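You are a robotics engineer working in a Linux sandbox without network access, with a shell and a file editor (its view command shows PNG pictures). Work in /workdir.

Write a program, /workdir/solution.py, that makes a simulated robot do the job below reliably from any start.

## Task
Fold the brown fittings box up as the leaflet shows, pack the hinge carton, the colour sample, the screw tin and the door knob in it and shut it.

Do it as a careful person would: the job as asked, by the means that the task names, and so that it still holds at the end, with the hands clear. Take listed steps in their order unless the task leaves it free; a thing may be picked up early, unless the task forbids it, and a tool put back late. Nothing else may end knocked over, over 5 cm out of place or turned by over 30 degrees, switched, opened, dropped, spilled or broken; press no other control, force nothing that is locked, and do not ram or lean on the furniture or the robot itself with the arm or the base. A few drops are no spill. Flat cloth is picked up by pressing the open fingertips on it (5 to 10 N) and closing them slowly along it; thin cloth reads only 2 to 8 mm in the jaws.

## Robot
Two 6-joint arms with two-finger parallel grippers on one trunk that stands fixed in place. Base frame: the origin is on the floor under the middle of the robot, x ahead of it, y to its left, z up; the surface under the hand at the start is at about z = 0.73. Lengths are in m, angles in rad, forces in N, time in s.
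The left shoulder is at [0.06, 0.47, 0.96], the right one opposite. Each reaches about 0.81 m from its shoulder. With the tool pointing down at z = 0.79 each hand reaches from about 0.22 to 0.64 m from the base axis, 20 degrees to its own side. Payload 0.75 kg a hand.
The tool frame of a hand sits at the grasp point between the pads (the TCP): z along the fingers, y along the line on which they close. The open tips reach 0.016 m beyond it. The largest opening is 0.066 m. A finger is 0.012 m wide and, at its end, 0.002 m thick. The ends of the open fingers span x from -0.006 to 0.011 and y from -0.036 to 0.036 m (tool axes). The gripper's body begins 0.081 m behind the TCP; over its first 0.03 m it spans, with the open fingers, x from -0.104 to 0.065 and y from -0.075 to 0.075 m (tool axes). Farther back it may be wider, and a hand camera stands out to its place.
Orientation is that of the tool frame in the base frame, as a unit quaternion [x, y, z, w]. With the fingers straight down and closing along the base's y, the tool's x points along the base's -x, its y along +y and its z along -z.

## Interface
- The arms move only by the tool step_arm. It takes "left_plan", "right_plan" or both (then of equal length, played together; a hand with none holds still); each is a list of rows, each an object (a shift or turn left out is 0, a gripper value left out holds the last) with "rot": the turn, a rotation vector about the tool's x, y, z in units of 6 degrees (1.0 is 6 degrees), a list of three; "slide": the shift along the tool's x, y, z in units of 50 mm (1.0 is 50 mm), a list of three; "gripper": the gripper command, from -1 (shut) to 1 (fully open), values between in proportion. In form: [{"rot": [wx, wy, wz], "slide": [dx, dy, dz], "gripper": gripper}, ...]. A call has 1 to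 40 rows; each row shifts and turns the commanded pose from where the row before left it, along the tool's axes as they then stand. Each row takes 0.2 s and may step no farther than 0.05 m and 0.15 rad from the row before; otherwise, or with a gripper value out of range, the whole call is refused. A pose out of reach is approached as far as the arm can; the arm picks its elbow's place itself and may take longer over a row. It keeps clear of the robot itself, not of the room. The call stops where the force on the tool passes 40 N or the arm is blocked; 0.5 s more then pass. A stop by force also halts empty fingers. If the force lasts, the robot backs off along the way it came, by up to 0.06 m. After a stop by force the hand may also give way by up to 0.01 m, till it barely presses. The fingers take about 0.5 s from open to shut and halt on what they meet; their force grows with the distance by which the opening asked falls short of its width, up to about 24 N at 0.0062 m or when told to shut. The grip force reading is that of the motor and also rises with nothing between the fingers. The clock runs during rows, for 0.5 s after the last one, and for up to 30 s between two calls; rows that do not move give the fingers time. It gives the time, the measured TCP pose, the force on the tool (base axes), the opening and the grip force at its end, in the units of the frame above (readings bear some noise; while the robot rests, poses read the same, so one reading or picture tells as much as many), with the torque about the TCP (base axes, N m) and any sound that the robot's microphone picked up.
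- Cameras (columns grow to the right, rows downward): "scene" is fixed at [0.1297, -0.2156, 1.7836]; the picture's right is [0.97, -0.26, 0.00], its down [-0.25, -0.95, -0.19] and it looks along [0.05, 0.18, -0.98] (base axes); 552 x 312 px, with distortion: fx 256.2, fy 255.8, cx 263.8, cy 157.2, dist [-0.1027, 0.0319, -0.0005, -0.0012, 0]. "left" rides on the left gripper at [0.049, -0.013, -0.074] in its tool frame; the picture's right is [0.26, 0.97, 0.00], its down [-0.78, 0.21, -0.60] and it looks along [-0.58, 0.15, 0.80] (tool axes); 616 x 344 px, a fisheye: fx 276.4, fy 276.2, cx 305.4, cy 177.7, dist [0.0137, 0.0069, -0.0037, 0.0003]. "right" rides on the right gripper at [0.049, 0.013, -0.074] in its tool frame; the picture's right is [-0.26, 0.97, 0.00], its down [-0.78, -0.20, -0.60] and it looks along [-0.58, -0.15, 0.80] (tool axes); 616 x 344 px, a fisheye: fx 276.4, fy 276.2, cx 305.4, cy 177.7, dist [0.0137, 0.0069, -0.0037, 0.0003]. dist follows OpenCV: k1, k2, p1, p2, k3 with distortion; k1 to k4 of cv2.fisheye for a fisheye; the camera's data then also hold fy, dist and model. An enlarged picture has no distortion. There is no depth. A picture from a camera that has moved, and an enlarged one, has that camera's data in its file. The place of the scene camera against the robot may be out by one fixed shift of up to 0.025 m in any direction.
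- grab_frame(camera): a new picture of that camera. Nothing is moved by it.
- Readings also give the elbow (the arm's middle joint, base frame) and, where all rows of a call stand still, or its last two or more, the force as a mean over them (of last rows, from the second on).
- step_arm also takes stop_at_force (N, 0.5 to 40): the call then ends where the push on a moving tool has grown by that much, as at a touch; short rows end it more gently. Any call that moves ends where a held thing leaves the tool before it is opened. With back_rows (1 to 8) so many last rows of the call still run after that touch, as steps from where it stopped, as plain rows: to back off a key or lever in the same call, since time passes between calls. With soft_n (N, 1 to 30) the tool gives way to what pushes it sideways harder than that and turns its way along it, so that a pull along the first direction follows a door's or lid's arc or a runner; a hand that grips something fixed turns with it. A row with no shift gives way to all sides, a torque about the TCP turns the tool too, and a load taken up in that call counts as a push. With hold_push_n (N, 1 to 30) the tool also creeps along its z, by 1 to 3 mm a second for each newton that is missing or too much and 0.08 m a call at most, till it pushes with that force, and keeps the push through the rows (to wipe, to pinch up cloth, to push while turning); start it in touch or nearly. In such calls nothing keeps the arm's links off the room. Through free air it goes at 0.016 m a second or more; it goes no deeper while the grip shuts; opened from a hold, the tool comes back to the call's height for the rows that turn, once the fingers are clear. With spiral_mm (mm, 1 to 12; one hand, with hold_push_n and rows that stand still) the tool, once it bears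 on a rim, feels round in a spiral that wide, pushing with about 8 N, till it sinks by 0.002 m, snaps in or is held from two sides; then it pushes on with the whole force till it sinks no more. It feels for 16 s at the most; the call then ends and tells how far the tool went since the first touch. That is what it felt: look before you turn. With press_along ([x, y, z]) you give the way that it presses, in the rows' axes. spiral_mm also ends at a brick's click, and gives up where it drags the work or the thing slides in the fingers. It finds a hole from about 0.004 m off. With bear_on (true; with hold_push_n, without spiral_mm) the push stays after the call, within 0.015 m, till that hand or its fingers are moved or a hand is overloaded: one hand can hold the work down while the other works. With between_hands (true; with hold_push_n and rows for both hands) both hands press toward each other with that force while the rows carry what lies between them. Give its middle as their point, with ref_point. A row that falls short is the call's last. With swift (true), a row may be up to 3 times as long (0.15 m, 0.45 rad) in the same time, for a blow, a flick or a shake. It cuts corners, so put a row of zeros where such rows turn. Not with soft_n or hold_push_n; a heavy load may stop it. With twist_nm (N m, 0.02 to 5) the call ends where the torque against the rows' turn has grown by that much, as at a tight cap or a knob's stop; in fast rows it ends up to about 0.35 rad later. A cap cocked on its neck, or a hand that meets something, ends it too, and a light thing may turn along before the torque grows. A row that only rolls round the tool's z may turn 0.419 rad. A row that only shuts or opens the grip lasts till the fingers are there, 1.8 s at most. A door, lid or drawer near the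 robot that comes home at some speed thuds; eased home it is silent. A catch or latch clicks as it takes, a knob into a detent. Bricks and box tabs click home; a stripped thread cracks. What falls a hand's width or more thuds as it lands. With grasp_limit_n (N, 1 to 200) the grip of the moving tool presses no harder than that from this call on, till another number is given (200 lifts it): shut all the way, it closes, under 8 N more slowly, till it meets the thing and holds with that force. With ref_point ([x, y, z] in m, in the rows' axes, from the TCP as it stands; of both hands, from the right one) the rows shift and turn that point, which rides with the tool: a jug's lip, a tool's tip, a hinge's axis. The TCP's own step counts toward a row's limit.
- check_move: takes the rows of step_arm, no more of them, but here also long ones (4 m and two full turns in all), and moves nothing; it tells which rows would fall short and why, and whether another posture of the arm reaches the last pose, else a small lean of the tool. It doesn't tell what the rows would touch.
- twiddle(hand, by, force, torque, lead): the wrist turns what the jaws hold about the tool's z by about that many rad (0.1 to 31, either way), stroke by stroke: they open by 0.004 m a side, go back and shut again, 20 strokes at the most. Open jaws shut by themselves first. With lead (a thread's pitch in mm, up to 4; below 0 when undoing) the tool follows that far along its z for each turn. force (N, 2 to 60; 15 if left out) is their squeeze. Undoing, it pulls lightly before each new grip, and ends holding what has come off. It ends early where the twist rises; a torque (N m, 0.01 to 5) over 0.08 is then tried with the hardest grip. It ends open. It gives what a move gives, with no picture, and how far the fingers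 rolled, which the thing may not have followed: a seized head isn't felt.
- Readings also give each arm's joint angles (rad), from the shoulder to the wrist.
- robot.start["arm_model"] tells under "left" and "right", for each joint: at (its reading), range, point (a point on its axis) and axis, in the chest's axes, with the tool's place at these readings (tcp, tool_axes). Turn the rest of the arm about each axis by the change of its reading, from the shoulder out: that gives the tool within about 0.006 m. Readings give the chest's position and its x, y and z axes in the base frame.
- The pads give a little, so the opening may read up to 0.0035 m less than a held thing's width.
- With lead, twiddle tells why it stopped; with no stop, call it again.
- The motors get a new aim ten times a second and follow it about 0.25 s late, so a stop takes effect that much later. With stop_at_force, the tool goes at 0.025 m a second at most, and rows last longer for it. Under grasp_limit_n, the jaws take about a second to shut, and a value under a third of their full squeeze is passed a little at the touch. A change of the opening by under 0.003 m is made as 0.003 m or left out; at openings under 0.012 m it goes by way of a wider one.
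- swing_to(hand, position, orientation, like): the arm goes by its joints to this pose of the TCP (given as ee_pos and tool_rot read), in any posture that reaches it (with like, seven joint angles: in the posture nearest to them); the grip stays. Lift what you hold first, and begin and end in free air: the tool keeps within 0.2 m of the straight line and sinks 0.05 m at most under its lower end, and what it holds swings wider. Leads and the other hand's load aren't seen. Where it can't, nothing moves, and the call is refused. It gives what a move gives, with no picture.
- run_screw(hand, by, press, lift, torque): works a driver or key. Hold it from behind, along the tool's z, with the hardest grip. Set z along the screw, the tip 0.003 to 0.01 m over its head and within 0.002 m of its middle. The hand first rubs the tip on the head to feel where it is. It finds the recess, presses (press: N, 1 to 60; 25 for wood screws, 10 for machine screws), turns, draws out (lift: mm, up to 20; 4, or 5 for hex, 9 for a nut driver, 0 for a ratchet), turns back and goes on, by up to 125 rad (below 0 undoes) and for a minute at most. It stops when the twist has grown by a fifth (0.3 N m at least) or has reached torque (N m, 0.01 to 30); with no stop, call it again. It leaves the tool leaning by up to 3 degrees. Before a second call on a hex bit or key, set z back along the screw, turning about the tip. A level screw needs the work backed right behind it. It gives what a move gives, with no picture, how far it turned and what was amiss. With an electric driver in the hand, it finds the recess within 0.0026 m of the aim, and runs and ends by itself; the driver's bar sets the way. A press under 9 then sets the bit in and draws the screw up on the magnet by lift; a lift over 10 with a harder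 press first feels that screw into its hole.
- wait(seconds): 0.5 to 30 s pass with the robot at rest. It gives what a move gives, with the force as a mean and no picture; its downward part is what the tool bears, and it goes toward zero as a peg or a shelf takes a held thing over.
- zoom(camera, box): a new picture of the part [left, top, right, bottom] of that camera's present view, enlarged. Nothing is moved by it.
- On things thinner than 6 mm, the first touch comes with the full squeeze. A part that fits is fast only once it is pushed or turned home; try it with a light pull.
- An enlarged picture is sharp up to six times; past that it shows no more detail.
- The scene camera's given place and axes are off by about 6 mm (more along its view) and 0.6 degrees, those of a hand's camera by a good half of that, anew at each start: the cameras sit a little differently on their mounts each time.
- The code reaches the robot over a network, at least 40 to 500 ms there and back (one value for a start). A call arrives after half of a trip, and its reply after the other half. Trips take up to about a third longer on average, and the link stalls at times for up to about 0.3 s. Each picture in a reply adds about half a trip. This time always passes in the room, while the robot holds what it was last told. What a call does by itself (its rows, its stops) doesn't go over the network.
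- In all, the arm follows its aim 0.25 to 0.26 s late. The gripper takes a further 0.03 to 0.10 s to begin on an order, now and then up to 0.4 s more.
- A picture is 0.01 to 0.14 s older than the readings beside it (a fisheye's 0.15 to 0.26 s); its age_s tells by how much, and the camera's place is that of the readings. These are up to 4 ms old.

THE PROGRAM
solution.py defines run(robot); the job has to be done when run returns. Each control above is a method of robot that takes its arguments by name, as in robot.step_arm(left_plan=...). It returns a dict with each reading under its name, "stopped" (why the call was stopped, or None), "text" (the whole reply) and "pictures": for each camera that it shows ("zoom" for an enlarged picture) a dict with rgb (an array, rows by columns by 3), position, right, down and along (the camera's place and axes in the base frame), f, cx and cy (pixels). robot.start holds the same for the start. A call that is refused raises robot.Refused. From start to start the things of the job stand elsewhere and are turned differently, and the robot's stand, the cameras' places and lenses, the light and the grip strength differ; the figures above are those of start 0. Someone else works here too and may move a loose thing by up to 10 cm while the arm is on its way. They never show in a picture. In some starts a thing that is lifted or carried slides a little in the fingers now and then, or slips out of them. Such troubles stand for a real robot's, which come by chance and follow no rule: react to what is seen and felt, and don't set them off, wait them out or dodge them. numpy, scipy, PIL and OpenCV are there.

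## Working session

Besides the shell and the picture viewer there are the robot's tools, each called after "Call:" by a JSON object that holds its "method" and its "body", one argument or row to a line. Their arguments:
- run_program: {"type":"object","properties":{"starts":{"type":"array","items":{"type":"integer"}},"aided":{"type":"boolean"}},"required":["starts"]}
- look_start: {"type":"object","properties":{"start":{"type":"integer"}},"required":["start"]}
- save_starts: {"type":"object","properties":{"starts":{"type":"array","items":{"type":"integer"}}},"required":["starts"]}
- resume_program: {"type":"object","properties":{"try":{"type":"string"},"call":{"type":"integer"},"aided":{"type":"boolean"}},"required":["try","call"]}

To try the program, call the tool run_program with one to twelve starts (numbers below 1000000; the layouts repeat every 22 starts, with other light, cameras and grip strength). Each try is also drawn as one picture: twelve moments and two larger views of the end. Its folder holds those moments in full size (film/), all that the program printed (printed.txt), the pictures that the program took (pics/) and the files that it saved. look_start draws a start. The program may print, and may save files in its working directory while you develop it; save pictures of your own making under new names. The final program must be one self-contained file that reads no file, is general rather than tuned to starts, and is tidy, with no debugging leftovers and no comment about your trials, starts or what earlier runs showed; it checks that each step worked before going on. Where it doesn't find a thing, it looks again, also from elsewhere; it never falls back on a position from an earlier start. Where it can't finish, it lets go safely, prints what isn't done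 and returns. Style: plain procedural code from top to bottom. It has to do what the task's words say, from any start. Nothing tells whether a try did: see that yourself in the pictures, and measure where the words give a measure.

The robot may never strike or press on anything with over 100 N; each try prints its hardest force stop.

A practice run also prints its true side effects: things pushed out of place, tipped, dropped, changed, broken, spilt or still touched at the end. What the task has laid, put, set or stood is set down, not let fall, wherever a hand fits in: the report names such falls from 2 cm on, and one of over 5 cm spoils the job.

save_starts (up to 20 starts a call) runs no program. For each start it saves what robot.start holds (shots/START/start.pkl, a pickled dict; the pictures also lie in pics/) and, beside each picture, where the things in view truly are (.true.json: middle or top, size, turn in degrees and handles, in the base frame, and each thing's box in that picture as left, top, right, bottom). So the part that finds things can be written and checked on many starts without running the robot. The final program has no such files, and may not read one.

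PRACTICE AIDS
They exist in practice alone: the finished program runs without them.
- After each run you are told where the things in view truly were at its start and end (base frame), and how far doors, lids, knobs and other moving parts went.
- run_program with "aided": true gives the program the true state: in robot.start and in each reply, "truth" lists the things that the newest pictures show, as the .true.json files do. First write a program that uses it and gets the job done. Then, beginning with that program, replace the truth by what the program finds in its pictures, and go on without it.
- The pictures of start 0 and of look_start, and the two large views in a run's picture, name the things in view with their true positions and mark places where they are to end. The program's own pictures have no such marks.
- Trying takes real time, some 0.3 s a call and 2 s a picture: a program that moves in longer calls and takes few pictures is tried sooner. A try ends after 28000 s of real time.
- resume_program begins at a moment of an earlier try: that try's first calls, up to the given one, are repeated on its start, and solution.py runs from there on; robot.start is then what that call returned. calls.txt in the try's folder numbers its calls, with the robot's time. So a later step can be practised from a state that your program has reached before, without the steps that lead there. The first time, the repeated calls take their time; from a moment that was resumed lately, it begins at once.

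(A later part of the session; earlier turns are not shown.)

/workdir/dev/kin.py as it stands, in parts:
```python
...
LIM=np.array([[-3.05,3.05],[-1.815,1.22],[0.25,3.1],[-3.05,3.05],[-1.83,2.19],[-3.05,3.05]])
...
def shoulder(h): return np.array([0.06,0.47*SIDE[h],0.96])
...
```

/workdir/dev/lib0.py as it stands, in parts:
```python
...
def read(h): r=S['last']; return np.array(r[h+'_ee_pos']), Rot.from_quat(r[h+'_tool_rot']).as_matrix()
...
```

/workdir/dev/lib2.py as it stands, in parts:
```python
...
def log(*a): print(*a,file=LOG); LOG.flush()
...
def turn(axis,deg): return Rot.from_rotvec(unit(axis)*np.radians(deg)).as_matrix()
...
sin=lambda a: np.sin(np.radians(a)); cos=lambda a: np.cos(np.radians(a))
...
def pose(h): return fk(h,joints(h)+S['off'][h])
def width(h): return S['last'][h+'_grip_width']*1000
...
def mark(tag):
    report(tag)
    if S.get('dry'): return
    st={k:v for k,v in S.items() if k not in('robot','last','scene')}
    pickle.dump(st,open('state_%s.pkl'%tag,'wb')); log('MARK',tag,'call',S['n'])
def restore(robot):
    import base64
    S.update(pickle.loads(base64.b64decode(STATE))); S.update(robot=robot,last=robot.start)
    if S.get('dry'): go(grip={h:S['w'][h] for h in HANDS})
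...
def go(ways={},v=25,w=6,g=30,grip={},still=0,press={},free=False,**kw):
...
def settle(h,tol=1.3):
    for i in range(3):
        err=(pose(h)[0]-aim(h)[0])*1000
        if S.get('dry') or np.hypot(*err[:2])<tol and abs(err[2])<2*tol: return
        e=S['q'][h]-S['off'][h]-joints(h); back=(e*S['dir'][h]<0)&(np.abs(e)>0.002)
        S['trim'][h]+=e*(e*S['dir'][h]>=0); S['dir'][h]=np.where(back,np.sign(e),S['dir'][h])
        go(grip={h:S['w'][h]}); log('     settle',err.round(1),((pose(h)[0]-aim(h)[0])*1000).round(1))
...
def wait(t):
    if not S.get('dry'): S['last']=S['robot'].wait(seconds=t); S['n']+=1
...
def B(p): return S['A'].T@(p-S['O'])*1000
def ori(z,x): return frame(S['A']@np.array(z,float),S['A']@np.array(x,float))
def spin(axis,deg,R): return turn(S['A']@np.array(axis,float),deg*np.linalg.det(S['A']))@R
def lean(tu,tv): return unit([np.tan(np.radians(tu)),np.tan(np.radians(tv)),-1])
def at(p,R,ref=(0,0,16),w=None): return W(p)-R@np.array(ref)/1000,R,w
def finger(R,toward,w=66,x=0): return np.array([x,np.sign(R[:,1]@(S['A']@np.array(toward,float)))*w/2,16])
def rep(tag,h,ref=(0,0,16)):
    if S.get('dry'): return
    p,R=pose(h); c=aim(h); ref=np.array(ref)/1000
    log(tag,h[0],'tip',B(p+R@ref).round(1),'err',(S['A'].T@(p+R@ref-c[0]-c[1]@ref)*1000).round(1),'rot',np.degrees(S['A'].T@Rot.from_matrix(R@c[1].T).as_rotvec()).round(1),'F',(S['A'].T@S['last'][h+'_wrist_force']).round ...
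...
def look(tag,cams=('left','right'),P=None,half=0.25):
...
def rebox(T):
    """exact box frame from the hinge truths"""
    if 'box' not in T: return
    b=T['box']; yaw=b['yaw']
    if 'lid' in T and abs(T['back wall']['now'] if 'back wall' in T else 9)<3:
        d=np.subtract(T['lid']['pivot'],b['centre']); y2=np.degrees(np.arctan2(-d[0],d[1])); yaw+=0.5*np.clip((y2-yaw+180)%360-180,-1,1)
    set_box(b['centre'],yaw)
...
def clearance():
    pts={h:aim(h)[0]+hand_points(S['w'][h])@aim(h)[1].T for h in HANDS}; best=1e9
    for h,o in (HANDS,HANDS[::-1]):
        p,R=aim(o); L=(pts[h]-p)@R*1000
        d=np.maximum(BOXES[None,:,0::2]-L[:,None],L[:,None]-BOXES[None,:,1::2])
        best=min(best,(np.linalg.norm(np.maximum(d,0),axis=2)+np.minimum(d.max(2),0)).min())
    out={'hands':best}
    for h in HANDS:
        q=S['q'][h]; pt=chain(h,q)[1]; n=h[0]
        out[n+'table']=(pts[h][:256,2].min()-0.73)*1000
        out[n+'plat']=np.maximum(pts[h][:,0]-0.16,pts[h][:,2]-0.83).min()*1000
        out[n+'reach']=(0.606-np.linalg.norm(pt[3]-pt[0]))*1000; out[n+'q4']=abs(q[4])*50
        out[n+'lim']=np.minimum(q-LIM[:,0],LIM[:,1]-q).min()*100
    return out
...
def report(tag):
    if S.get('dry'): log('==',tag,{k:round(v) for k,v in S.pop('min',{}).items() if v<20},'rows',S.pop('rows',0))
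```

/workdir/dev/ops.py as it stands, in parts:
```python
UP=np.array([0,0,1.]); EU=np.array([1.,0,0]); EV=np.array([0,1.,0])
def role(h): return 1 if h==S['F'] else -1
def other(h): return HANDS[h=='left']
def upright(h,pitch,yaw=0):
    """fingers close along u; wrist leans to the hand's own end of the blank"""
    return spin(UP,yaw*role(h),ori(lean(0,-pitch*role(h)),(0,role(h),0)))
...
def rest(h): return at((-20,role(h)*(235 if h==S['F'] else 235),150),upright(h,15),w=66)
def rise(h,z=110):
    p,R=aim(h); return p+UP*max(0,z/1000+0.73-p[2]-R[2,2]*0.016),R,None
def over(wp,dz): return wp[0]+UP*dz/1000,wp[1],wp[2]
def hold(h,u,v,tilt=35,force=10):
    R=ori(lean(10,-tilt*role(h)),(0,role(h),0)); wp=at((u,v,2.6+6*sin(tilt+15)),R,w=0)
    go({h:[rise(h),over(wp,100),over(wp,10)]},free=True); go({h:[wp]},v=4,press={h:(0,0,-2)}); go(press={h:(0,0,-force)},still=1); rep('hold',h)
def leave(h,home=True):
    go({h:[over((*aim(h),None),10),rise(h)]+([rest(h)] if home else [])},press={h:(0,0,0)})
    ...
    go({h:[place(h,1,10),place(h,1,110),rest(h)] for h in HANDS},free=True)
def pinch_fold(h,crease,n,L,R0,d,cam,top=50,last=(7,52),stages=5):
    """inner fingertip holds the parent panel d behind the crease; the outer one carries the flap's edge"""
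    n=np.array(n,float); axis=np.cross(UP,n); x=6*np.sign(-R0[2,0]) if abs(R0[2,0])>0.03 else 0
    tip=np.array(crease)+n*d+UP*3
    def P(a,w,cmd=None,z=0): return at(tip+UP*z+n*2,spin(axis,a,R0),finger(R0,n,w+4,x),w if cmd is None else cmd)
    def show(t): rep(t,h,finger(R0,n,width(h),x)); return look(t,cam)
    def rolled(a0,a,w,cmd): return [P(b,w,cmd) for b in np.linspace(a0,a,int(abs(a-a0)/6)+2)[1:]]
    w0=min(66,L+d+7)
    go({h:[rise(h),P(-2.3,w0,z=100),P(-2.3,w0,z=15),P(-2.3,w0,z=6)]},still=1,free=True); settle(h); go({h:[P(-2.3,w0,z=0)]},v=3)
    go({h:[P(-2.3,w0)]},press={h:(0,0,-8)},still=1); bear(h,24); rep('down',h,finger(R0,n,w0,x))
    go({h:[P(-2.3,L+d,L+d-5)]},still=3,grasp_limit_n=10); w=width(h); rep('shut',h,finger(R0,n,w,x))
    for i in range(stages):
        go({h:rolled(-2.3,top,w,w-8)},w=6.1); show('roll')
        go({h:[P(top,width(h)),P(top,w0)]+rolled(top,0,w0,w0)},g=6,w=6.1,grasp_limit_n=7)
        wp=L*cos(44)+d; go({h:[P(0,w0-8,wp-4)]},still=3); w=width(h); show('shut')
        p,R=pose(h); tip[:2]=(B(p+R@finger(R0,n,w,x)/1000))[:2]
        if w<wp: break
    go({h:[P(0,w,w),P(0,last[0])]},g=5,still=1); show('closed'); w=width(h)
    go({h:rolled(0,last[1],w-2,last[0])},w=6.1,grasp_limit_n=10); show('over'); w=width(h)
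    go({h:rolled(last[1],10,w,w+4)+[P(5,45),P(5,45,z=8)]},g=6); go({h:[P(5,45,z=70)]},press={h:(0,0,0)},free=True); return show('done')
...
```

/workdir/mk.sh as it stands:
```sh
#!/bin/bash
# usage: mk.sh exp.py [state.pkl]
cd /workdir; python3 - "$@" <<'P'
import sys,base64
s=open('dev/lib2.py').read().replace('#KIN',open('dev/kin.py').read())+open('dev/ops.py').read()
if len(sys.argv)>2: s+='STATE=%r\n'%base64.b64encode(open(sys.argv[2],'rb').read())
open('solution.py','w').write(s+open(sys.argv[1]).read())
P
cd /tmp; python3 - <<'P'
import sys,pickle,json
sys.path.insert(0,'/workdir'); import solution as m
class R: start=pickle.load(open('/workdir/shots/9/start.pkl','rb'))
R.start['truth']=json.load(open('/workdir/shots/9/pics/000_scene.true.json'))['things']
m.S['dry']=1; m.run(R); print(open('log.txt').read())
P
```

Call:
{"method": "resume_program", "body": {
  "try": "023_start9",
  "call": 16,
  "aided": true
}}

```text
start 9: the program crashed; ended at 52 s after 18 calls; force stops 0; side effects: kit box is still touched; picture: runs/024_start9/film.png
truly, at the start (base frame, m): brown fittings box middle [0.454, 0.073, 0.731], turned -175.0 degrees; hinge carton middle [0.514, -0.366, 0.741], turned 147.0 degrees; brown fittings box inside top [0.455, 0.072, 0.733], turned -175.0 degrees; colour sample middle [0.332, -0.374, 0.739], turned 44.0 degrees; screw tin middle [0.626, 0.203, 0.74], turned -38.0 degrees; door knob middle [0.569, 0.41, 0.741], turned 113.0 degrees; brown fittings box right front ear middle [0.328, 0.175, 0.731], turned to -0.0 degrees (shut 90.0, open 0.0); brown fittings box front wall middle [0.444, 0.185, 0.731], turned to -0.0 degrees (shut 90.0, open 0.0); brown fittings box wall top middle [0.442, 0.214,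 0.731], turned to -0.0 degrees (shut 90.0, open 0.0); brown fittings box inner wall middle [0.439, 0.242, 0.731], turned to -0.0 degrees (shut 90.0, open 0.0); brown fittings box right lid wing middle [0.368, -0.158, 0.731], turned to 0.0 degrees (shut 90.0, open 0.0); brown fittings box right side middle [0.338, 0.063, 0.731], turned to 0.0 degrees (shut 90.0, open 0.0); brown fittings box lid middle [0.474, -0.145, 0.731], turned to 0.0 degrees (shut 90.0, open 0.0); brown fittings box right back ear middle [0.348, -0.048, 0.731], turned to 0.0 degrees (shut 90.0, open 0.0); brown fittings box lid flap middle [0.483, -0.247, 0.731], turned to 0.0 degrees (shut 90.0, open 0.0); brown fittings box back wall middle [0.464, -0.038, 0.731], turned to -0.0 degrees (shut 90.0, open 0.0)
truly, at the end (base frame, m): brown fittings box middle [0.382, 0.042, 0.732], turned -179.0 degrees; hinge carton middle [0.514, -0.366, 0.741], turned 147.0 degrees; brown fittings box inside top [0.383, 0.04, 0.733], turned -179.0 degrees; colour sample middle [0.332, -0.374, 0.739], turned 44.0 degrees; screw tin middle [0.626, 0.203, 0.74], turned -38.0 degrees; door knob middle [0.569, 0.41, 0.741], turned 113.0 degrees; brown fittings box left side middle [0.5, 0.044, 0.732], turned to 0.0 degrees (shut 90.0, open 0.0); brown fittings box left front ear middle [0.497, 0.157, 0.732], turned to 0.0 degrees (shut 90.0, open 0.0); brown fittings box front wall middle [0.38, 0.154, 0.732], turned to 0.0 degrees (shut 90.0, open 0.0); brown fittings box wall top middle [0.38, 0.183, 0.732], turned to -0.0 degrees (shut 90.0, open 0.0); brown fittings box inner wall middle [0.379, 0.212, 0.732], turned to -0.0 degrees (shut 90.0, open 0.0); brown fittings box left back ear middle [0.501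, -0.068, 0.732], turned to 0.0 degrees (shut 90.0, open 0.0); brown fittings box lid middle [0.386, -0.177, 0.732], turned to -0.0 degrees (shut 90.0, open 0.0); brown fittings box right lid wing middle [0.28, -0.183, 0.732], turned to 0.0 degrees (shut 90.0, open 0.0); brown fittings box lid flap middle [0.388, -0.28, 0.732], turned to 0.0 degrees (shut 90.0, open 0.0); brown fittings box back wall middle [0.385, -0.07, 0.732], turned to -0.0 degrees (shut 90.0, open 0.0)
truly, parts that move: brown fittings box right front ear turns from 90 (shut) to 0 (open) degrees: -0 at the start, -0 to -0 on the way, 0 at the end; brown fittings box front wall turns from 90 (shut) to 0 (open) degrees: -0 at the start, -0 to -0 on the way, 0 at the end; brown fittings box wall top turns from 90 (shut) to 0 (open) degrees: -0 at the start, -0 to -0 on the way, -0 at the end; brown fittings box inner wall turns from 90 (shut) to 0 (open) degrees: -0 at the start, -0 to -0 on the way, -0 at the end; brown fittings box right lid wing turns from 90 (shut) to 0 (open) degrees: 0 at the start, 0 to 0 on the way, 0 at the end; brown fittings box right side turns from 90 (shut) to 0 (open) degrees: 0 at the start, 0 to 0 on the way, 0 at the end; brown fittings box lid turns from 90 (shut) to 0 (open) degrees: 0 at the start, 0 to 0 on the way, -0 at the end; brown fittings box right back ear turns from 90 (shut) to 0 (open) degrees: 0 at the start, 0 to 0 on the way, 0 at the end
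Traceback (most recent call last):
  File "solution.py", line 291, in run
    scan('left',1,55); scan('left',-1,55); scan('right',1,-55); scan('right',-1,-55)
    ~~~~^^^^^^^^^^^^^
  File "solution.py", line 286, in scan
    log('   >>',dl,np.round(a,1),'F %.0f'%f,np.round(b,1),'w %.1f %.1f'%(w,w2),[t['now'] for k,t in T.items() if k.endswith('side')])
                                                                                ~^^^^^^^
KeyError: 'now'
```

```bash
cd /workdir; grep -v -e '^#' -e settle $(ls -d runs/* | tail -1)/log.txt; grep '^#' $(ls -d runs/* | tail -1)/log.txt | awk 'NR%4==1' | cut -c1-80
```

```text
left 1 zo 0.4 zi 3.1 rho -2.3 F 16 5
#25  box [0.386, 0.041, 0.731] -180.0 0 
```

```bash
cd /workdir; sed -i "s/k.endswith('side')/k.endswith(' side')/" dev/e9.py; ./mk.sh dev/e9.py runs/023_start9/state_drag.pkl | tail -1
```

```text
(no output)
```

Call:
{"method": "resume_program", "body": {
  "try": "023_start9",
  "call": 16,
  "aided": true
}}

```text
start 9: the program crashed; ended at 174 s after 122 calls; force stops 0; side effects: none; picture: runs/025_start9/film.png
truly, at the start (base frame, m): brown fittings box middle [0.454, 0.073, 0.731], turned -175.0 degrees; hinge carton middle [0.514, -0.366, 0.741], turned 147.0 degrees; brown fittings box inside top [0.455, 0.072, 0.733], turned -175.0 degrees; colour sample middle [0.332, -0.374, 0.739], turned 44.0 degrees; screw tin middle [0.626, 0.203, 0.74], turned -38.0 degrees; door knob middle [0.569, 0.41, 0.741], turned 113.0 degrees; brown fittings box right front ear middle [0.328, 0.175, 0.731], turned to -0.0 degrees (shut 90.0, open 0.0); brown fittings box front wall middle [0.444, 0.185, 0.731], turned to -0.0 degrees (shut 90.0, open 0.0); brown fittings box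 wall top middle [0.442, 0.214, 0.731], turned to -0.0 degrees (shut 90.0, open 0.0); brown fittings box inner wall middle [0.439, 0.242, 0.731], turned to -0.0 degrees (shut 90.0, open 0.0); brown fittings box right lid wing middle [0.368, -0.158, 0.731], turned to 0.0 degrees (shut 90.0, open 0.0); brown fittings box right side middle [0.338, 0.063, 0.731], turned to 0.0 degrees (shut 90.0, open 0.0); brown fittings box lid middle [0.474, -0.145, 0.731], turned to 0.0 degrees (shut 90.0, open 0.0); brown fittings box right back ear middle [0.348, -0.048, 0.731], turned to 0.0 degrees (shut 90.0, open 0.0); brown fittings box lid flap middle [0.483, -0.247, 0.731], turned to 0.0 degrees (shut 90.0, open 0.0); brown fittings box back wall middle [0.464, -0.038, 0.731], turned to -0.0 degrees (shut 90.0, open 0.0)
truly, at the end (base frame, m): brown fittings box middle [0.356, 0.044, 0.732], turned -175.0 degrees; hinge carton middle [0.514, -0.366, 0.741], turned 147.0 degrees; brown fittings box inside top [0.356, 0.043, 0.733], turned -175.0 degrees; colour sample middle [0.332, -0.374, 0.739], turned 44.0 degrees; screw tin middle [0.626, 0.203, 0.74], turned -38.0 degrees; door knob middle [0.569, 0.41, 0.741], turned 113.0 degrees; brown fittings box lid middle [0.374, -0.174, 0.731], turned to 0.0 degrees (shut 90.0, open 0.0); brown fittings box lid flap middle [0.382, -0.276, 0.732], turned to 0.0 degrees (shut 90.0, open 0.0); brown fittings box right lid wing middle [0.268, -0.186, 0.732], turned to 0.0 degrees (shut 90.0, open 0.0); brown fittings box left lid wing middle [0.48, -0.169, 0.732], turned to 0.0 degrees (shut 90.0, open 0.0); brown fittings box back wall middle [0.365, -0.068, 0.732], turned to -0.0 degrees (shut 90.0, open 0.0); brown fittings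 box right back ear middle [0.248, -0.077, 0.732], turned to 0.1 degrees (shut 90.0, open 0.0); brown fittings box left back ear middle [0.482, -0.058, 0.732], turned to 0.0 degrees (shut 90.0, open 0.0); brown fittings box right side middle [0.239, 0.035, 0.732], turned to 0.0 degrees (shut 90.0, open 0.0); brown fittings box left side middle [0.473, 0.054, 0.732], turned to 1.2 degrees (shut 90.0, open 0.0); concealed hinge middle [0.375, -0.565, 0.752], turned -90.0 degrees
truly, parts that move: brown fittings box right front ear turns from 90 (shut) to 0 (open) degrees: -0 at the start, -0 to -0 on the way, 0 at the end; brown fittings box front wall turns from 90 (shut) to 0 (open) degrees: -0 at the start, -0 to -0 on the way, 0 at the end; brown fittings box wall top turns from 90 (shut) to 0 (open) degrees: -0 at the start, -0 to -0 on the way, 0 at the end; brown fittings box inner wall turns from 90 (shut) to 0 (open) degrees: -0 at the start, -0 to -0 on the way, 0 at the end; brown fittings box right lid wing turns from 90 (shut) to 0 (open) degrees: 0 at the start, 0 to 0 on the way, 0 at the end; brown fittings box right side turns from 90 (shut) to 0 (open) degrees: 0 at the start, 0 to 0 on the way, 0 at the end; brown fittings box lid turns from 90 (shut) to 0 (open) degrees: 0 at the start, 0 to 0 on the way, 0 at the end; brown fittings box right back ear turns from 90 (shut) to 0 (open) degrees: 0 at the start, 0 to 0.1 on the way, 0.1 at the end
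Traceback (most recent call last):
  File "solution.py", line 291, in run
    scan('left',1,55); scan('left',-1,55); scan('right',1,-55); scan('right',-1,-55)
                                           ~~~~^^^^^^^^^^^^^^^
  File "solution.py", line 276, in scan
    go({h:[rise(h),Q(-7,100),Q(-7,15),Q(-7,6)]},still=1); settle(h); go({h:[Q(-7)]},v=3)
    ~~^^^^^^^^^^^^^^^^^^^^^^^^^^^^^^^^^^^^^^^^^^^^^^^^^^
  File "solution.py", line 97, in go
    if np.any(q<LIM[:,0]) or np.any(q>LIM[:,1]): log('LIMIT',h,q); raise RuntimeError('limit %s %s'%(h,q))
                                                                   ^^^^^^^^^^^^^^^^^^^^^^^^^^^^^^^^^^^^^^^
RuntimeError: limit right [ 0.7807  1.2235  0.1961  0.1877  1.7039 -0.831 ]
```

```bash
cd /workdir; grep -v -e '^#' -e settle $(ls -d runs/* | tail -1)/log.txt; grep '^#' $(ls -d runs/* | tail -1)/log.txt | awk 'NR%4==1' | cut -c1-80
```

```text
left 1 zo 0.2 zi 2.9 rho -2.3 F 19 6
   >> -1.6 [-0.2  1.6] F 19 [0.5 0.8] w 56.4 52.9 [1.1]
   >> -0.8 [-0.3  0.3] F 16 [0.3 0.4] w 56.2 55.4 [1.1]
   >> 0 [0.5 0.3] F 17 [1.  0.4] w 56.4 55.1 [1.3]
   >> 0.8 [1.5 0.7] F 16 [1.5 0.2] w 57.0 53.5 [1.2]
   >> 1.6 [1.9 0.1] F 18 [2.8 0.7] w 56.7 52.9 [1.2]
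left -1 zo 46.7 zi 69.8 rho -20.1 F 0 0
   >> -1.6 [34.1 35.2] F 1 [101.1 107. ] w 54.0 54.0 [0.0, 1.2]
   >> -0.8 [284.7 275.5] F 2 [288.1 260.7] w 54.0 54.0 [0.0]
   >> 0 [261.5 249.1] F 2 [248.2 215.7] w 54.0 54.0 [0.0]
   >> 0.8 [251.8 238.6] F 2 [233.9 201.6] w 54.3 54.3 [0.0]
   >> 1.6 [244.1 230.8] F 2 [222.1 191.7] w 54.0 54.0 []
LIMIT right [ 0.7807  1.2235  0.1961  0.1877  1.7039 -0.831 ]
#25  box [0.386, 0.041, 0.732] -180.0 0 
#44  box [0.374, 0.041, 0.732] -177.0 0 ls=1.1
#62  box [0.362, 0.043, 0.732] -176.0 0 ls=1.2
#91  box [0.356, 0.044, 0.732] -175.0 0 ls=1.2
#115  box [0.356, 0.044, 0.732] -175.0 0 ls=1.2
```

```bash
cd /workdir; cat > dev/e9.py <<'P'
def scan(h,s,v,trials,pitch=8):
    n=np.array([-s,0,0.]); axis=np.cross(UP,n); R0=upright(h,pitch); x=6*np.sign(-R0[2,0]); L=51; d=10.5; w0=66
    tip=np.array([s*91.5,v,0])+n*d+UP*3
    def P(a,w,cmd=None,z=0): return at(tip+UP*z+n*2,spin(axis,a,R0),finger(R0,n,w+4,x),w if cmd is None else cmd)
    def tp(side):
        p,R=pose(h); return B(p+R@finger(R0,n*side,width(h),x)/1000)[[0,2]].round(1)
    def Q(a,z=0): return over(P(a,w0),z+max(0,-66*sin(a+2.3)))
    go({h:[rise(h),Q(-3,100),Q(-3,15)]})
    for r0,pr,A,f in trials:
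        rebox(look('',(other(h),)))
        go({h:[Q(r0,6)]},grasp_limit_n=f); settle(h); go({h:[Q(r0)]},v=3); go({h:[Q(r0)]},press={h:n*A-UP*pr},still=2)
        log('>>',r0,pr,A,f,'\n  down',tp(1),tp(-1),(S['A'].T@S['last'][h+'_wrist_force']).round())
        go({h:[P(r0,L+d,L+d-7)]},still=3); w=width(h)
        log('  shut',tp(1),tp(-1),(S['A'].T@S['last'][h+'_wrist_force']).round(),'w %.1f'%w,S['last'][h+'_grasp_force'])
        go({h:[P(6,w,L+d-7)]},w=5); T=look('',(other(h),))
        log('  roll',tp(1),tp(-1),(S['A'].T@S['last'][h+'_wrist_force']).round(),'w %.1f'%width(h),[t['now'] for k,t in T.items() if k.endswith(' side')])
        wait(2); T=look('',(other(h),)); log('  2s w %.1f'%width(h),[t['now'] for k,t in T.items() if k.endswith(' side')])
        go({h:[P(6,66),Q(0,3),Q(-3,15)]},press={h:(0,0,0)})
    leave(h)
def run(robot):
    restore(robot)
    scan('left',1,55,[(-2.3,16,4,7),(-3.2,16,4,7),(-1.5,16,4,7),(-2.3,16,0,7),(-2.3,16,4,10),(-2.3,12,4,5)])
P
./mk.sh dev/e9.py runs/023_start9/state_drag.pkl | tail -1
```

```text
Traceback (most recent call last):
  File "<stdin>", line 5, in <module>
  File "/workdir/solution.py", line 290, in run
    scan('left',1,55,[(-2.3,16,4,7),(-3.2,16,4,7),(-1.5,16,4,7),(-2.3,16,0,7),(-2.3,16,4,10),(-2.3,12,4,5)])
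    ~~~~^^^^^^^^^^^^^^^^^^^^^^^^^^^^^^^^^^^^^^^^^^^^^^^^^^^^^^^^^^^^^^^^^^^^^^^^^^^^^^^^^^^^^^^^^^^^^^^^^^^^
  File "/workdir/solution.py", line 282, in scan
    log('  shut',tp(1),tp(-1),(S['A'].T@S['last'][h+'_wrist_force']).round(),'w %.1f'%w,S['last'][h+'_grasp_force'])
                                                                                        ~~~~~~~~~^^^^^^^^^^^^^^^^^^
KeyError: 'left_grasp_force'
```

Call:
{"method": "resume_program", "body": {
  "try": "023_start9",
  "call": 16,
  "aided": true
}}

```text
start 9: the program ran to its end; ended at 110 s after 71 calls; force stops 0; side effects: none; picture: runs/026_start9/film.png
truly, at the start (base frame, m): brown fittings box middle [0.454, 0.073, 0.731], turned -175.0 degrees; hinge carton middle [0.514, -0.366, 0.741], turned 147.0 degrees; brown fittings box inside top [0.455, 0.072, 0.733], turned -175.0 degrees; colour sample middle [0.332, -0.374, 0.739], turned 44.0 degrees; screw tin middle [0.626, 0.203, 0.74], turned -38.0 degrees; door knob middle [0.569, 0.41, 0.741], turned 113.0 degrees; brown fittings box right front ear middle [0.328, 0.175, 0.731], turned to -0.0 degrees (shut 90.0, open 0.0); brown fittings box front wall middle [0.444, 0.185, 0.731], turned to -0.0 degrees (shut 90.0, open 0.0); brown fittings box wall top middle [0.442, 0.214, 0.731], turned to -0.0 degrees (shut 90.0, open 0.0); brown fittings box inner wall middle [0.439, 0.242, 0.731], turned to -0.0 degrees (shut 90.0, open 0.0); brown fittings box right lid wing middle [0.368, -0.158, 0.731], turned to 0.0 degrees (shut 90.0, open 0.0); brown fittings box right side middle [0.338, 0.063, 0.731], turned to 0.0 degrees (shut 90.0, open 0.0); brown fittings box lid middle [0.474, -0.145, 0.731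], turned to 0.0 degrees (shut 90.0, open 0.0); brown fittings box right back ear middle [0.348, -0.048, 0.731], turned to 0.0 degrees (shut 90.0, open 0.0); brown fittings box lid flap middle [0.483, -0.247, 0.731], turned to 0.0 degrees (shut 90.0, open 0.0); brown fittings box back wall middle [0.464, -0.038, 0.731], turned to -0.0 degrees (shut 90.0, open 0.0)
truly, at the end (base frame, m): brown fittings box middle [0.363, 0.035, 0.732], turned -178.0 degrees; hinge carton middle [0.514, -0.366, 0.741], turned 147.0 degrees; brown fittings box inside top [0.363, 0.033, 0.733], turned -178.0 degrees; colour sample middle [0.332, -0.374, 0.739], turned 44.0 degrees; screw tin middle [0.626, 0.203, 0.74], turned -38.0 degrees; door knob middle [0.569, 0.41, 0.741], turned 113.0 degrees; brown fittings box lid middle [0.37, -0.184, 0.731], turned to 0.0 degrees (shut 90.0, open 0.0); brown fittings box inner wall middle [0.358, 0.204, 0.732], turned to -0.0 degrees (shut 90.0, open 0.0); brown fittings box lid flap middle [0.373, -0.287, 0.732], turned to 0.0 degrees (shut 90.0, open 0.0); brown fittings box right lid wing middle [0.263, -0.191, 0.732], turned to 0.0 degrees (shut 90.0, open 0.0); brown fittings box wall top middle [0.359, 0.176, 0.732], turned to -0.0 degrees (shut 90.0, open 0.0); brown fittings box front wall middle [0.359, 0.147, 0.732], turned to 0.0 degrees (shut 90.0, open 0.0); brown fittings box left lid wing middle [0.477, -0.184, 0.732], turned to 0.0 degrees (shut 90.0, open 0.0); brown fittings box back wall middle [0.367, -0.077, 0.732], turned to -0.0 degrees (shut 90.0, open 0.0); brown fittings box right back ear middle [0.25, -0.081, 0.732], turned to 0.0 degrees (shut 90.0, open 0.0); brown fittings box right front ear middle [0.243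, 0.144, 0.732], turned to 0.0 degrees (shut 90.0, open 0.0)
truly, parts that move: brown fittings box right front ear turns from 90 (shut) to 0 (open) degrees: -0 at the start, -0 to -0 on the way, 0 at the end; brown fittings box front wall turns from 90 (shut) to 0 (open) degrees: -0 at the start, -0 to -0 on the way, 0 at the end; brown fittings box wall top turns from 90 (shut) to 0 (open) degrees: -0 at the start, -0 to -0 on the way, -0 at the end; brown fittings box inner wall turns from 90 (shut) to 0 (open) degrees: -0 at the start, -0 to -0 on the way, -0 at the end; brown fittings box right lid wing turns from 90 (shut) to 0 (open) degrees: 0 at the start, 0 to 0 on the way, 0 at the end; brown fittings box right side turns from 90 (shut) to 0 (open) degrees: 0 at the start, 0 to 0 on the way, 0 at the end; brown fittings box lid turns from 90 (shut) to 0 (open) degrees: 0 at the start, 0 to 0 on the way, 0 at the end; brown fittings box right back ear turns from 90 (shut) to 0 (open) degrees: 0 at the start, 0 to 0 on the way, 0 at the end
```

```bash
cd /workdir; grep -v -e '^#' -e settle $(ls -d runs/* | tail -1)/log.txt; grep '^#' $(ls -d runs/* | tail -1)/log.txt | awk 'NR%3==1' | cut -c1-80
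```

```text
>> -2.3 16 4 7 
  down [80.7  2.8] [145.9  -0. ] [ 0.  3. 26.]
  shut [81.1  3.3] [142.   1.] [12. -6. 14.] w 61.0 9.5
  roll [80.3  3.8] [140.5   9.7] [ 9. -5. 14.] w 60.5 [9.6]
  2s w 60.5 [9.7]
>> -3.2 16 4 7 
  down [80.5  3.6] [146.3   0.3] [ 2.  0. 25.]
  shut [81.5  4.2] [138.1   1.1] [ 4. -1. 10.] w 56.7 0.9
  roll [80.  3.] [132.5   7.8] [10. -5. 12.] w 52.7 [1.0]
  2s w 54.8 [1.0]
>> -1.5 16 4 7 
  down [81.3  3.2] [146.4   1.4] [ 3.  1. 28.]
  shut [79.3  3.3] [139.1   1.5] [10. -5. 13.] w 59.9 6.8
  roll [79.9  4. ] [139.4   9.7] [ 9. -5. 13.] w 59.7 [10.0]
  2s w 59.4 [10.0]
>> -2.3 16 0 7 
  down [81.3  3.3] [147.1   0.5] [-4.  4. 24.]
  shut [81.3  3.1] [141.4   1. ] [ 5. -5. 12.] w 60.2 8.8
  roll [80.7  2.8] [140.1   8.8] [ 8. -6. 12.] w 59.7 [9.9]
  2s w 59.7 [10.0]
>> -2.3 16 4 10 
  down [82.4  3.1] [147.4   0.8] [ 8. -3. 26.]
  shut [81.3  3. ] [139.9   0.7] [10. -5. 14.] w 58.6 9.3
  roll [80.1  3.1] [137.3   8.8] [ 9. -5. 14.] w 57.5 [9.3]
  2s w 57.5 [9.3]
>> -2.3 12 4 5 
  down [80.9  3.2] [146.4   0.5] [-2.  6. 19.]
  shut [78.4  3. ] [137.3   0.2] [ 6. -3.  8.] w 58.9 4.3
  roll [78.6  3.9] [132.    9.1] [ 6. -4. 10.] w 53.7 [1.3]
  2s w 53.7 [1.2]
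#18  box [0.387, 0.04, 0.732] -180.0 0 
#28  box [0.386, 0.039, 0.732] -180.0 0 
#40  box [0.377, 0.037, 0.731] -179.0 0 ls=1.0
#51  box [0.375, 0.036, 0.732] -179.0 0 
#64  box [0.374, 0.036, 0.732] -178.0 0 
#74  box [0.37, 0.035, 0.732] -178.0 0 
```

```bash
cd /workdir; python3 - <<'P'
s=open('dev/ops.py').read()
i=s.index('def pinch_fold')
s=s[:i]+'''def squeeze(h): return S['last'].get(h+'_grasp_force',9)
def pinch_fold(h,crease,n,L,R0,d=10.5,top=50,last=(7,52),rho=-1.9,push=16):
    """inner fingertip holds the parent panel d behind the crease; the outer one carries the flap's edge"""
    n=np.array(n,float); axis=np.cross(UP,n); x=6*np.sign(-R0[2,0]) if abs(R0[2,0])>0.03 else 0
    tip=np.array(crease)+n*d+UP*3
    def P(a,w,cmd=None,z=0): return at(tip+UP*z+n*2,spin(axis,a,R0),finger(R0,n,w+4,x),w if cmd is None else cmd)
    def show(t): log('  ',t,'w %.1f f %.1f'%(width(h),squeeze(h)),(S['A'].T@S['last'][h+'_wrist_force']).round())
    def rolled(a0,a,w,cmd): return [P(b,w,cmd) for b in np.linspace(a0,a,int(abs(a-a0)/6)+2)[1:]]
    def follow():
        p,R=pose(h); tip[:2]=(B(p+R@finger(R0,n,width(h),x)/1000))[:2]
    w0=min(66,L+d+5)
    go({h:[rise(h),P(rho,w0,z=100),P(rho,w0,z=15),P(rho,w0,z=6)]},still=1,grasp_limit_n=7); settle(h); go({h:[P(rho,w0,z=0)]},v=3)
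    go({h:[P(rho,w0)]},press={h:n*4-UP*push},still=2)
    go({h:[P(rho,L+d,L+d-7)]},still=3); w=width(h); show('shut')
    go({h:[P(8,w,L+d-7)]},w=5); show('try'); a=8
    if not S.get('dry') and (width(h)<L+d-5 or squeeze(h)<4):
        go({h:[P(8,w0),P(0,w0,z=5),P(0,w0,z=40)]},press={h:(0,0,0)}); return False
    for i in range(4):
        go({h:rolled(a,top,w,w-7)},w=6.1); show('roll'); a=0
        go({h:[P(top,width(h)),P(top,w0)]+rolled(top,0,w0,w0)},g=6,w=6.1)
        wp=L*cos(44)+d; go({h:[P(0,w0-8,wp-4)]},still=3); w=width(h); show('shut'); follow()
        if w<wp: break
    go({h:[P(0,w,w),P(0,last[0])]},g=5,still=1,press={h:-UP*push}); show('closed'); w=width(h)
    go({h:rolled(0,last[1],w-2,last[0])},w=6.1,grasp_limit_n=10); show('over'); w=width(h)
    go({h:rolled(last[1],10,w,w+4)+[P(5,45)]},g=6); go({h:[P(5,45,z=8),P(5,45,z=70)]},press={h:(0,0,0)}); return True
def see(tag,cams=('scene',)):
    T=look(tag,cams); rebox(T); return T
def fold(tag,h,crease,n,L,R0,**kw):
    for rho in (-1.9,-1.1,-2.7,-0.3):
        ok=pinch_fold(h,crease,n,L,R0,rho=rho,**kw); T=see(tag,(h,other(h)))
        if ok: return T
    raise RuntimeError('no pinch')
def side(s,h,pitch=8): return fold('side',h,(s*91.5,role(h)*55,0),(-s,0,0),51,upright(h,pitch))
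def ear(s,h,top=150,r=36,z=33):
    """grasps the ear at hand h's end of side s and turns it about its crease"""
    e=role(h); R0=upright(h,0); C=np.array([s*91.5,e*83.3,z])
    def P(a,w,dz=0,out=0): return at(C+np.array([-s*sin(a)*r+s*out,e*cos(a)*r,dz]),spin(UP,s*e*a,R0),w=w)
    go({h:[rise(h),P(0,46,70,8),P(0,46,0,8)]},grasp_limit_n=200); settle(h)
    go({h:[P(0,0)]},g=9,still=2); log('   ear w %.1f'%width(h))
    go({h:[P(a,0) for a in np.linspace(0,top,21)[1:]]},w=8.4); rep('ear',h); look('turned',(h,))
    go({h:[P(a,0) for a in np.linspace(top,80,10)[1:]]+[P(80,30),P(80,30,70)]},w=8.4,g=10); return see('ear',(h,other(h)))
def across(h,tilt,pitch=0):
    """fingers close along v; tilt leans the wrist toward the front"""
    return spin(EU,-tilt,ori(lean(pitch,0),(-1,0,0)))
def inner_point(a,b,s):
    return np.array([0,86.6,1.3])+sum(l*np.array([0,cos(t),sin(t)]) for l,t in ((51,a),(6.8,a+b/2),(s,a+b)))
def lift_front(h,b0=66):
    P=lambda a,b,w,s=31: at(inner_point(a,b,s),across(h,90-a-b),w=w)
    go({h:[rise(h),P(0,b0,40,100),P(0,b0,40)]},grasp_limit_n=200); go({h:[P(0,b0,0)]},still=3); log('   grip %.1f'%width(h))
    go({h:[P(75*t,b0+(42-b0)*t,0) for t in np.linspace(0,1,11)[1:]]}); look('lifted',(h,other(h)))
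    go({h:[P(75-40*t,42+(b0-42)*t,0) for t in np.linspace(0,1,6)[1:]]+[P(35,b0,30),P(35,b0,30,80)]},g=10); return see('front',(h,other(h)))
def jaws(h,lo,up,cmd=None,u=0):
    d=np.subtract(up,lo); w=np.hypot(*d); m=np.add(up,lo)/2
    return at((u,*m),across(h,np.degrees(np.arctan2(d[1],-d[0]))),w=w if cmd is None else cmd)
def roll_over(h):
    J=lambda *a,**k: jaws(h,*a,**k); cams=(h,'zoom')
    go({h:[over(J((175,37),(152,70)),60),J((175,37),(152,70))]})
    go({h:[J((143,36),(120,69)),J((94,33),(71,66))]},v=8); look('a',cams,(0,60,30),0.15)
    go({h:[J((88.5,28),(54,53))]},v=5,w=4); look('b',cams,(0,60,30),0.15)
    go({h:[J((88.5,25),(58,34))]},v=5,w=4); look('c',cams,(0,60,30),0.15)
    go({h:[J((88.5,22),(78.5,22),0)]},v=4,w=4,g=5,still=3); log('   w %.1f'%width(h)); rep('pinch',h); look('d',cams,(0,60,30),0.15)
'''
open('dev/ops.py','w').write(s)
P
cat > dev/e10.py <<'P'
def run(robot):
    restore(robot); F,L='left','right'
    side(1,F); side(-1,F); mark('sides')
    go({F:[rise(F),rest(F)]}); hold(L,0,-105,force=13); see('held',(L,))
    ear(1,F); ear(-1,F); mark('fears')
    go({F:[rise(F),rest(F)]}); leave(L); hold(F,0,110,force=13); see('held',(F,))
    ear(1,L); ear(-1,L); mark('ears')
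    go({L:[rise(L),rest(L)]}); leave(F,False)
    fold('inner',F,(0,144.4,0),(0,-1,0),49,across(F,0,8),d=10); mark('inner')
    go({F:[rise(F),over(at((0,170,110),across(F,10)),0)]}); hold(L,0,-105,force=13); see('held',(L,))
    lift_front(F); mark('lifted')
    roll_over(F); mark('rolled')
P
./mk.sh dev/e10.py runs/023_start9/state_drag.pkl | grep -e == -e jump -e Err -e File
```

```text
== sides {'ltable': 5, 'llim': 12} rows 183
== fears {'llim': -16, 'rq4': 16} rows 143
== ears {'rreach': 0, 'rq4': 16, 'rlim': -12} rows 158
== inner {'ltable': 5, 'lq4': 19, 'llim': 9} rows 116
== lifted {'rq4': 16} rows 53
== rolled {'rq4': 16} rows 47
```

```bash
cd /workdir; python3 - <<'P'
s=open('dev/lib2.py').read()
s=s.replace("out[n+'lim']=np.minimum(q-LIM[:,0],LIM[:,1]-q).min()*100","out.update({n+'lim%d'%j:100*min(q[j]-LIM[j,0],LIM[j,1]-q[j]) for j in range(6)})")
open('dev/lib2.py','w').write(s)
s=open('dev/ops.py').read()
s=s.replace("P(80,30,70)]},w=8.4,g=10); return","P(80,30,70)]},w=8.4,g=10); report('ear %d'%s); return")
open('dev/ops.py','w').write(s)
P
./mk.sh dev/e10.py runs/023_start9/state_drag.pkl | grep -e == -e jump -e Err -e File
```

```text
== sides {'ltable': 5, 'llim1': 12} rows 183
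== ear 1 {'rq4': 16} rows 82
== ear -1 {'llim5': -16, 'rq4': 16} rows 61
== fears {} rows 0
== ear 1 {'rreach': 0, 'rq4': 16, 'rlim1': -12, 'rlim2': -5} rows 97
== ear -1 {'rlim5': -7} rows 61
== ears {} rows 0
== inner {'ltable': 5, 'lq4': 19, 'llim1': 9} rows 116
== lifted {'rq4': 16} rows 53
== rolled {'rq4': 16} rows 47
```

```bash
cd /workdir; python3 - <<'P'
s=open('dev/ops.py').read()
s=s.replace("def ear(s,h,top=150","def ear(s,h,top=138")
s=s.replace("return at(C+np.array([-s*sin(a)*r+s*out,e*cos(a)*r,dz]),spin(UP,s*e*a,R0),w=w)","return within(h,at(C+np.array([-s*sin(a)*r+s*out,e*cos(a)*r,dz]),spin(UP,s*e*a,R0),w=w))")
s=s.replace("def squeeze(h)","""def within(h,wp,most=0.58):
    p,R,w=wp; tip=p+R[:,2]*0.016; d=tip-R[:,2]*0.216-shoulder(h); over=np.linalg.norm(d)-most
    if over>0: R=turn(np.cross(d,UP),np.degrees(over/0.216))@R
    return tip-R[:,2]*0.016,R,w
def squeeze(h)""")
open('dev/ops.py','w').write(s)
P
./mk.sh dev/e10.py runs/023_start9/state_drag.pkl | grep -e == -e jump -e Err -e File
```

```text
== sides {'ltable': 5, 'llim1': 12} rows 183
== ear 1 {'rq4': 16} rows 82
== ear -1 {'llim5': 3, 'rq4': 16} rows 61
== fears {} rows 0
== ear 1 {'rq4': 16, 'rlim1': 17} rows 97
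== ear -1 {'rlim5': 12} rows 61
== ears {} rows 0
== inner {'ltable': 5, 'lq4': 19, 'llim1': 9} rows 116
== lifted {'rq4': 16} rows 53
== rolled {'rq4': 16} rows 47
```

Call:
{"method": "resume_program", "body": {
  "try": "023_start9",
  "call": 16,
  "aided": true
}}

```text
start 9: the program crashed; ended at 77 s after 38 calls; force stops 0; side effects: none; picture: runs/027_start9/film.png
truly, at the start (base frame, m): brown fittings box middle [0.454, 0.073, 0.731], turned -175.0 degrees; hinge carton middle [0.514, -0.366, 0.741], turned 147.0 degrees; brown fittings box inside top [0.455, 0.072, 0.733], turned -175.0 degrees; colour sample middle [0.332, -0.374, 0.739], turned 44.0 degrees; screw tin middle [0.626, 0.203, 0.74], turned -38.0 degrees; door knob middle [0.569, 0.41, 0.741], turned 113.0 degrees; brown fittings box right front ear middle [0.328, 0.175, 0.731], turned to -0.0 degrees (shut 90.0, open 0.0); brown fittings box front wall middle [0.444, 0.185, 0.731], turned to -0.0 degrees (shut 90.0, open 0.0); brown fittings box wall top middle [0.442, 0.214, 0.731], turned to -0.0 degrees (shut 90.0, open 0.0); brown fittings box inner wall middle [0.439, 0.242, 0.731], turned to -0.0 degrees (shut 90.0, open 0.0); brown fittings box right lid wing middle [0.368, -0.158, 0.731], turned to 0.0 degrees (shut 90.0, open 0.0); brown fittings box right side middle [0.338, 0.063, 0.731], turned to 0.0 degrees (shut 90.0, open 0.0); brown fittings box lid middle [0.474, -0.145, 0.731], turned to 0.0 degrees (shut 90.0, open 0.0); brown fittings box right back ear middle [0.348, -0.048, 0.731], turned to 0.0 degrees (shut 90.0, open 0.0); brown fittings box lid flap middle [0.483, -0.247, 0.731], turned to 0.0 degrees (shut 90.0, open 0.0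); brown fittings box back wall middle [0.464, -0.038, 0.731], turned to -0.0 degrees (shut 90.0, open 0.0)
truly, at the end (base frame, m): brown fittings box middle [0.367, 0.037, 0.732], turned -178.0 degrees; hinge carton middle [0.514, -0.366, 0.741], turned 147.0 degrees; brown fittings box inside top [0.368, 0.035, 0.733], turned -178.0 degrees; colour sample middle [0.332, -0.374, 0.739], turned 44.0 degrees; screw tin middle [0.626, 0.203, 0.74], turned -38.0 degrees; door knob middle [0.569, 0.41, 0.741], turned 113.0 degrees; brown fittings box left side middle [0.485, 0.04, 0.732], turned to 0.1 degrees (shut 90.0, open 0.0); brown fittings box left front ear middle [0.481, 0.153, 0.732], turned to 0.0 degrees (shut 90.0, open 0.0); brown fittings box front wall middle [0.364, 0.149, 0.732], turned to 0.0 degrees (shut 90.0, open 0.0); brown fittings box wall top middle [0.364, 0.178, 0.732], turned to 0.0 degrees (shut 90.0, open 0.0); brown fittings box lid middle [0.374, -0.182, 0.731], turned to 0.0 degrees (shut 90.0, open 0.0); brown fittings box left back ear middle [0.488, -0.072, 0.732], turned to 0.0 degrees (shut 90.0, open 0.0); brown fittings box inner wall middle [0.363, 0.206, 0.732], turned to -0.0 degrees (shut 90.0, open 0.0); brown fittings box lid flap middle [0.377, -0.285, 0.732], turned to 0.0 degrees (shut 90.0, open 0.0); brown fittings box right lid wing middle [0.267, -0.189, 0.732], turned to 0.0 degrees (shut 90.0, open 0.0); brown fittings box left lid wing middle [0.481, -0.183, 0.732], turned to 0.0 degrees (shut 90.0, open 0.0)
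truly, parts that move: brown fittings box right front ear turns from 90 (shut) to 0 (open) degrees: -0 at the start, -0 to -0 on the way, 0 at the end; brown fittings box front wall turns from 90 (shut) to 0 (open) degrees: -0 at the start, -0 to -0 on the way, 0 at the end; brown fittings box wall top turns from 90 (shut) to 0 (open) degrees: -0 at the start, -0 to -0 on the way, 0 at the end; brown fittings box inner wall turns from 90 (shut) to 0 (open) degrees: -0 at the start, -0 to -0 on the way, -0 at the end; brown fittings box right lid wing turns from 90 (shut) to 0 (open) degrees: 0 at the start, 0 to 0 on the way, 0 at the end; brown fittings box right side turns from 90 (shut) to 0 (open) degrees: 0 at the start, 0 to 0 on the way, 0 at the end; brown fittings box lid turns from 90 (shut) to 0 (open) degrees: 0 at the start, 0 to 0 on the way, 0 at the end; brown fittings box right back ear turns from 90 (shut) to 0 (open) degrees: 0 at the start, 0 to 0 on the way, 0 at the end
Traceback (most recent call last):
  File "solution.py", line 303, in run
    side(1,F); side(-1,F); mark('sides')
    ~~~~^^^^^
  File "solution.py", line 271, in side
    def side(s,h,pitch=8): return fold('side',h,(s*91.5,role(h)*55,0),(-s,0,0),51,upright(h,pitch))
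                                  ~~~~^^^^^^^^^^^^^^^^^^^^^^^^^^^^^^^^^^^^^^^^^^^^^^^^^^^^^^^^^^^^^
  File "solution.py", line 270, in fold
    raise RuntimeError('no pinch')
RuntimeError: no pinch
```

```bash
cd /workdir; grep -v -e settle $(ls -d runs/* | tail -1)/log.txt | cut -c1-200
```

```text
   shut w 58.6 f 6.4 [11. -7. 13.]
   try w 53.7 f 0.0 [ 6. -3. 15.]
#26 side box [0.382, 0.039, 0.732] -179.0 0 ls=0.6
   shut w 58.1 f 8.5 [11. -6. 12.]
   try w 56.4 f 3.6 [10. -6. 13.]
#34 side box [0.376, 0.039, 0.732] -179.0 0 
   shut w 56.7 f 8.5 [ 9. -4. 15.]
   try w 53.5 f 0.1 [ 8. -5. 14.]
#44 side box [0.37, 0.038, 0.732] -179.0 0 
   shut w 60.2 f 9.1 [10. -6. 12.]
   try w 54.0 f 0.0 [ 6. -3. 13.]
#54 side box [0.367, 0.037, 0.732] -178.0 0 
```

```bash
cd /workdir; python3 - <<'P'
s=open('dev/ops.py').read()
s=s.replace("still=1,grasp_limit_n=7); settle(h)","still=1,grasp_limit_n=6); settle(h)")
s=s.replace("""    go({h:[P(8,w,L+d-7)]},w=5); show('try'); a=8
    if not S.get('dry') and (width(h)<L+d-5 or squeeze(h)<4):
        go({h:[P(8,w0),P(0,w0,z=5),P(0,w0,z=40)]},press={h:(0,0,0)}); return False
    for i in range(4):
        go({h:rolled(a,top,w,w-7)},w=6.1); show('roll'); a=0
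        go({h:[P(top,width(h)),P(top,w0)]+rolled(top,0,w0,w0)},g=6,w=6.1)
""","""    go({h:[P(rho+3,w,L+d-7)]},w=1); w=width(h); show('lift')
    go({h:[P(rho+3,w,L+d-11)]},still=2,grasp_limit_n=13); w=width(h); show('firm')
    go({h:[P(16,w,L+d-11)]},w=4); show('try'); a=16
    if not S.get('dry') and (width(h)<L+d-8 or squeeze(h)<4):
        go({h:[P(16,w0),P(0,w0,z=5),P(0,w0,z=40)]},press={h:(0,0,0)}); return False
    for i in range(4):
        go({h:rolled(a,top,w,w-8)},w=6.1,grasp_limit_n=13); show('roll'); a=0
        go({h:[P(top,width(h)),P(top,w0)]+rolled(top,0,w0,w0)},g=6,w=6.1,grasp_limit_n=8)
""")
s=s.replace("rho=-1.9,push=16","rho=-1.9,push=18")
s=s.replace("g=5,still=1,press={h:-UP*push}); show('closed')","g=5,still=1,press={h:-UP*push},grasp_limit_n=12); show('closed')").replace("w=6.1,grasp_limit_n=10); show('over')","w=6.1,grasp_limit_n=15); show('over')")
s=s.replace("squeeze(h)),(S['A'].T@S['last'][h+'_wrist_force']).round())","squeeze(h)),(S['A'].T@S['last'][h+'_wrist_force']).round(),'d %.1f'%((B(pose(h)[0]+pose(h)[1]@finger(R0,n,width(h),x)/1000)-crease)@n))")
open('dev/ops.py','w').write(s)
P
./mk.sh dev/e10.py runs/023_start9/state_drag.pkl | grep -e jump -e Err -e File
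```

```text
(no output)
```

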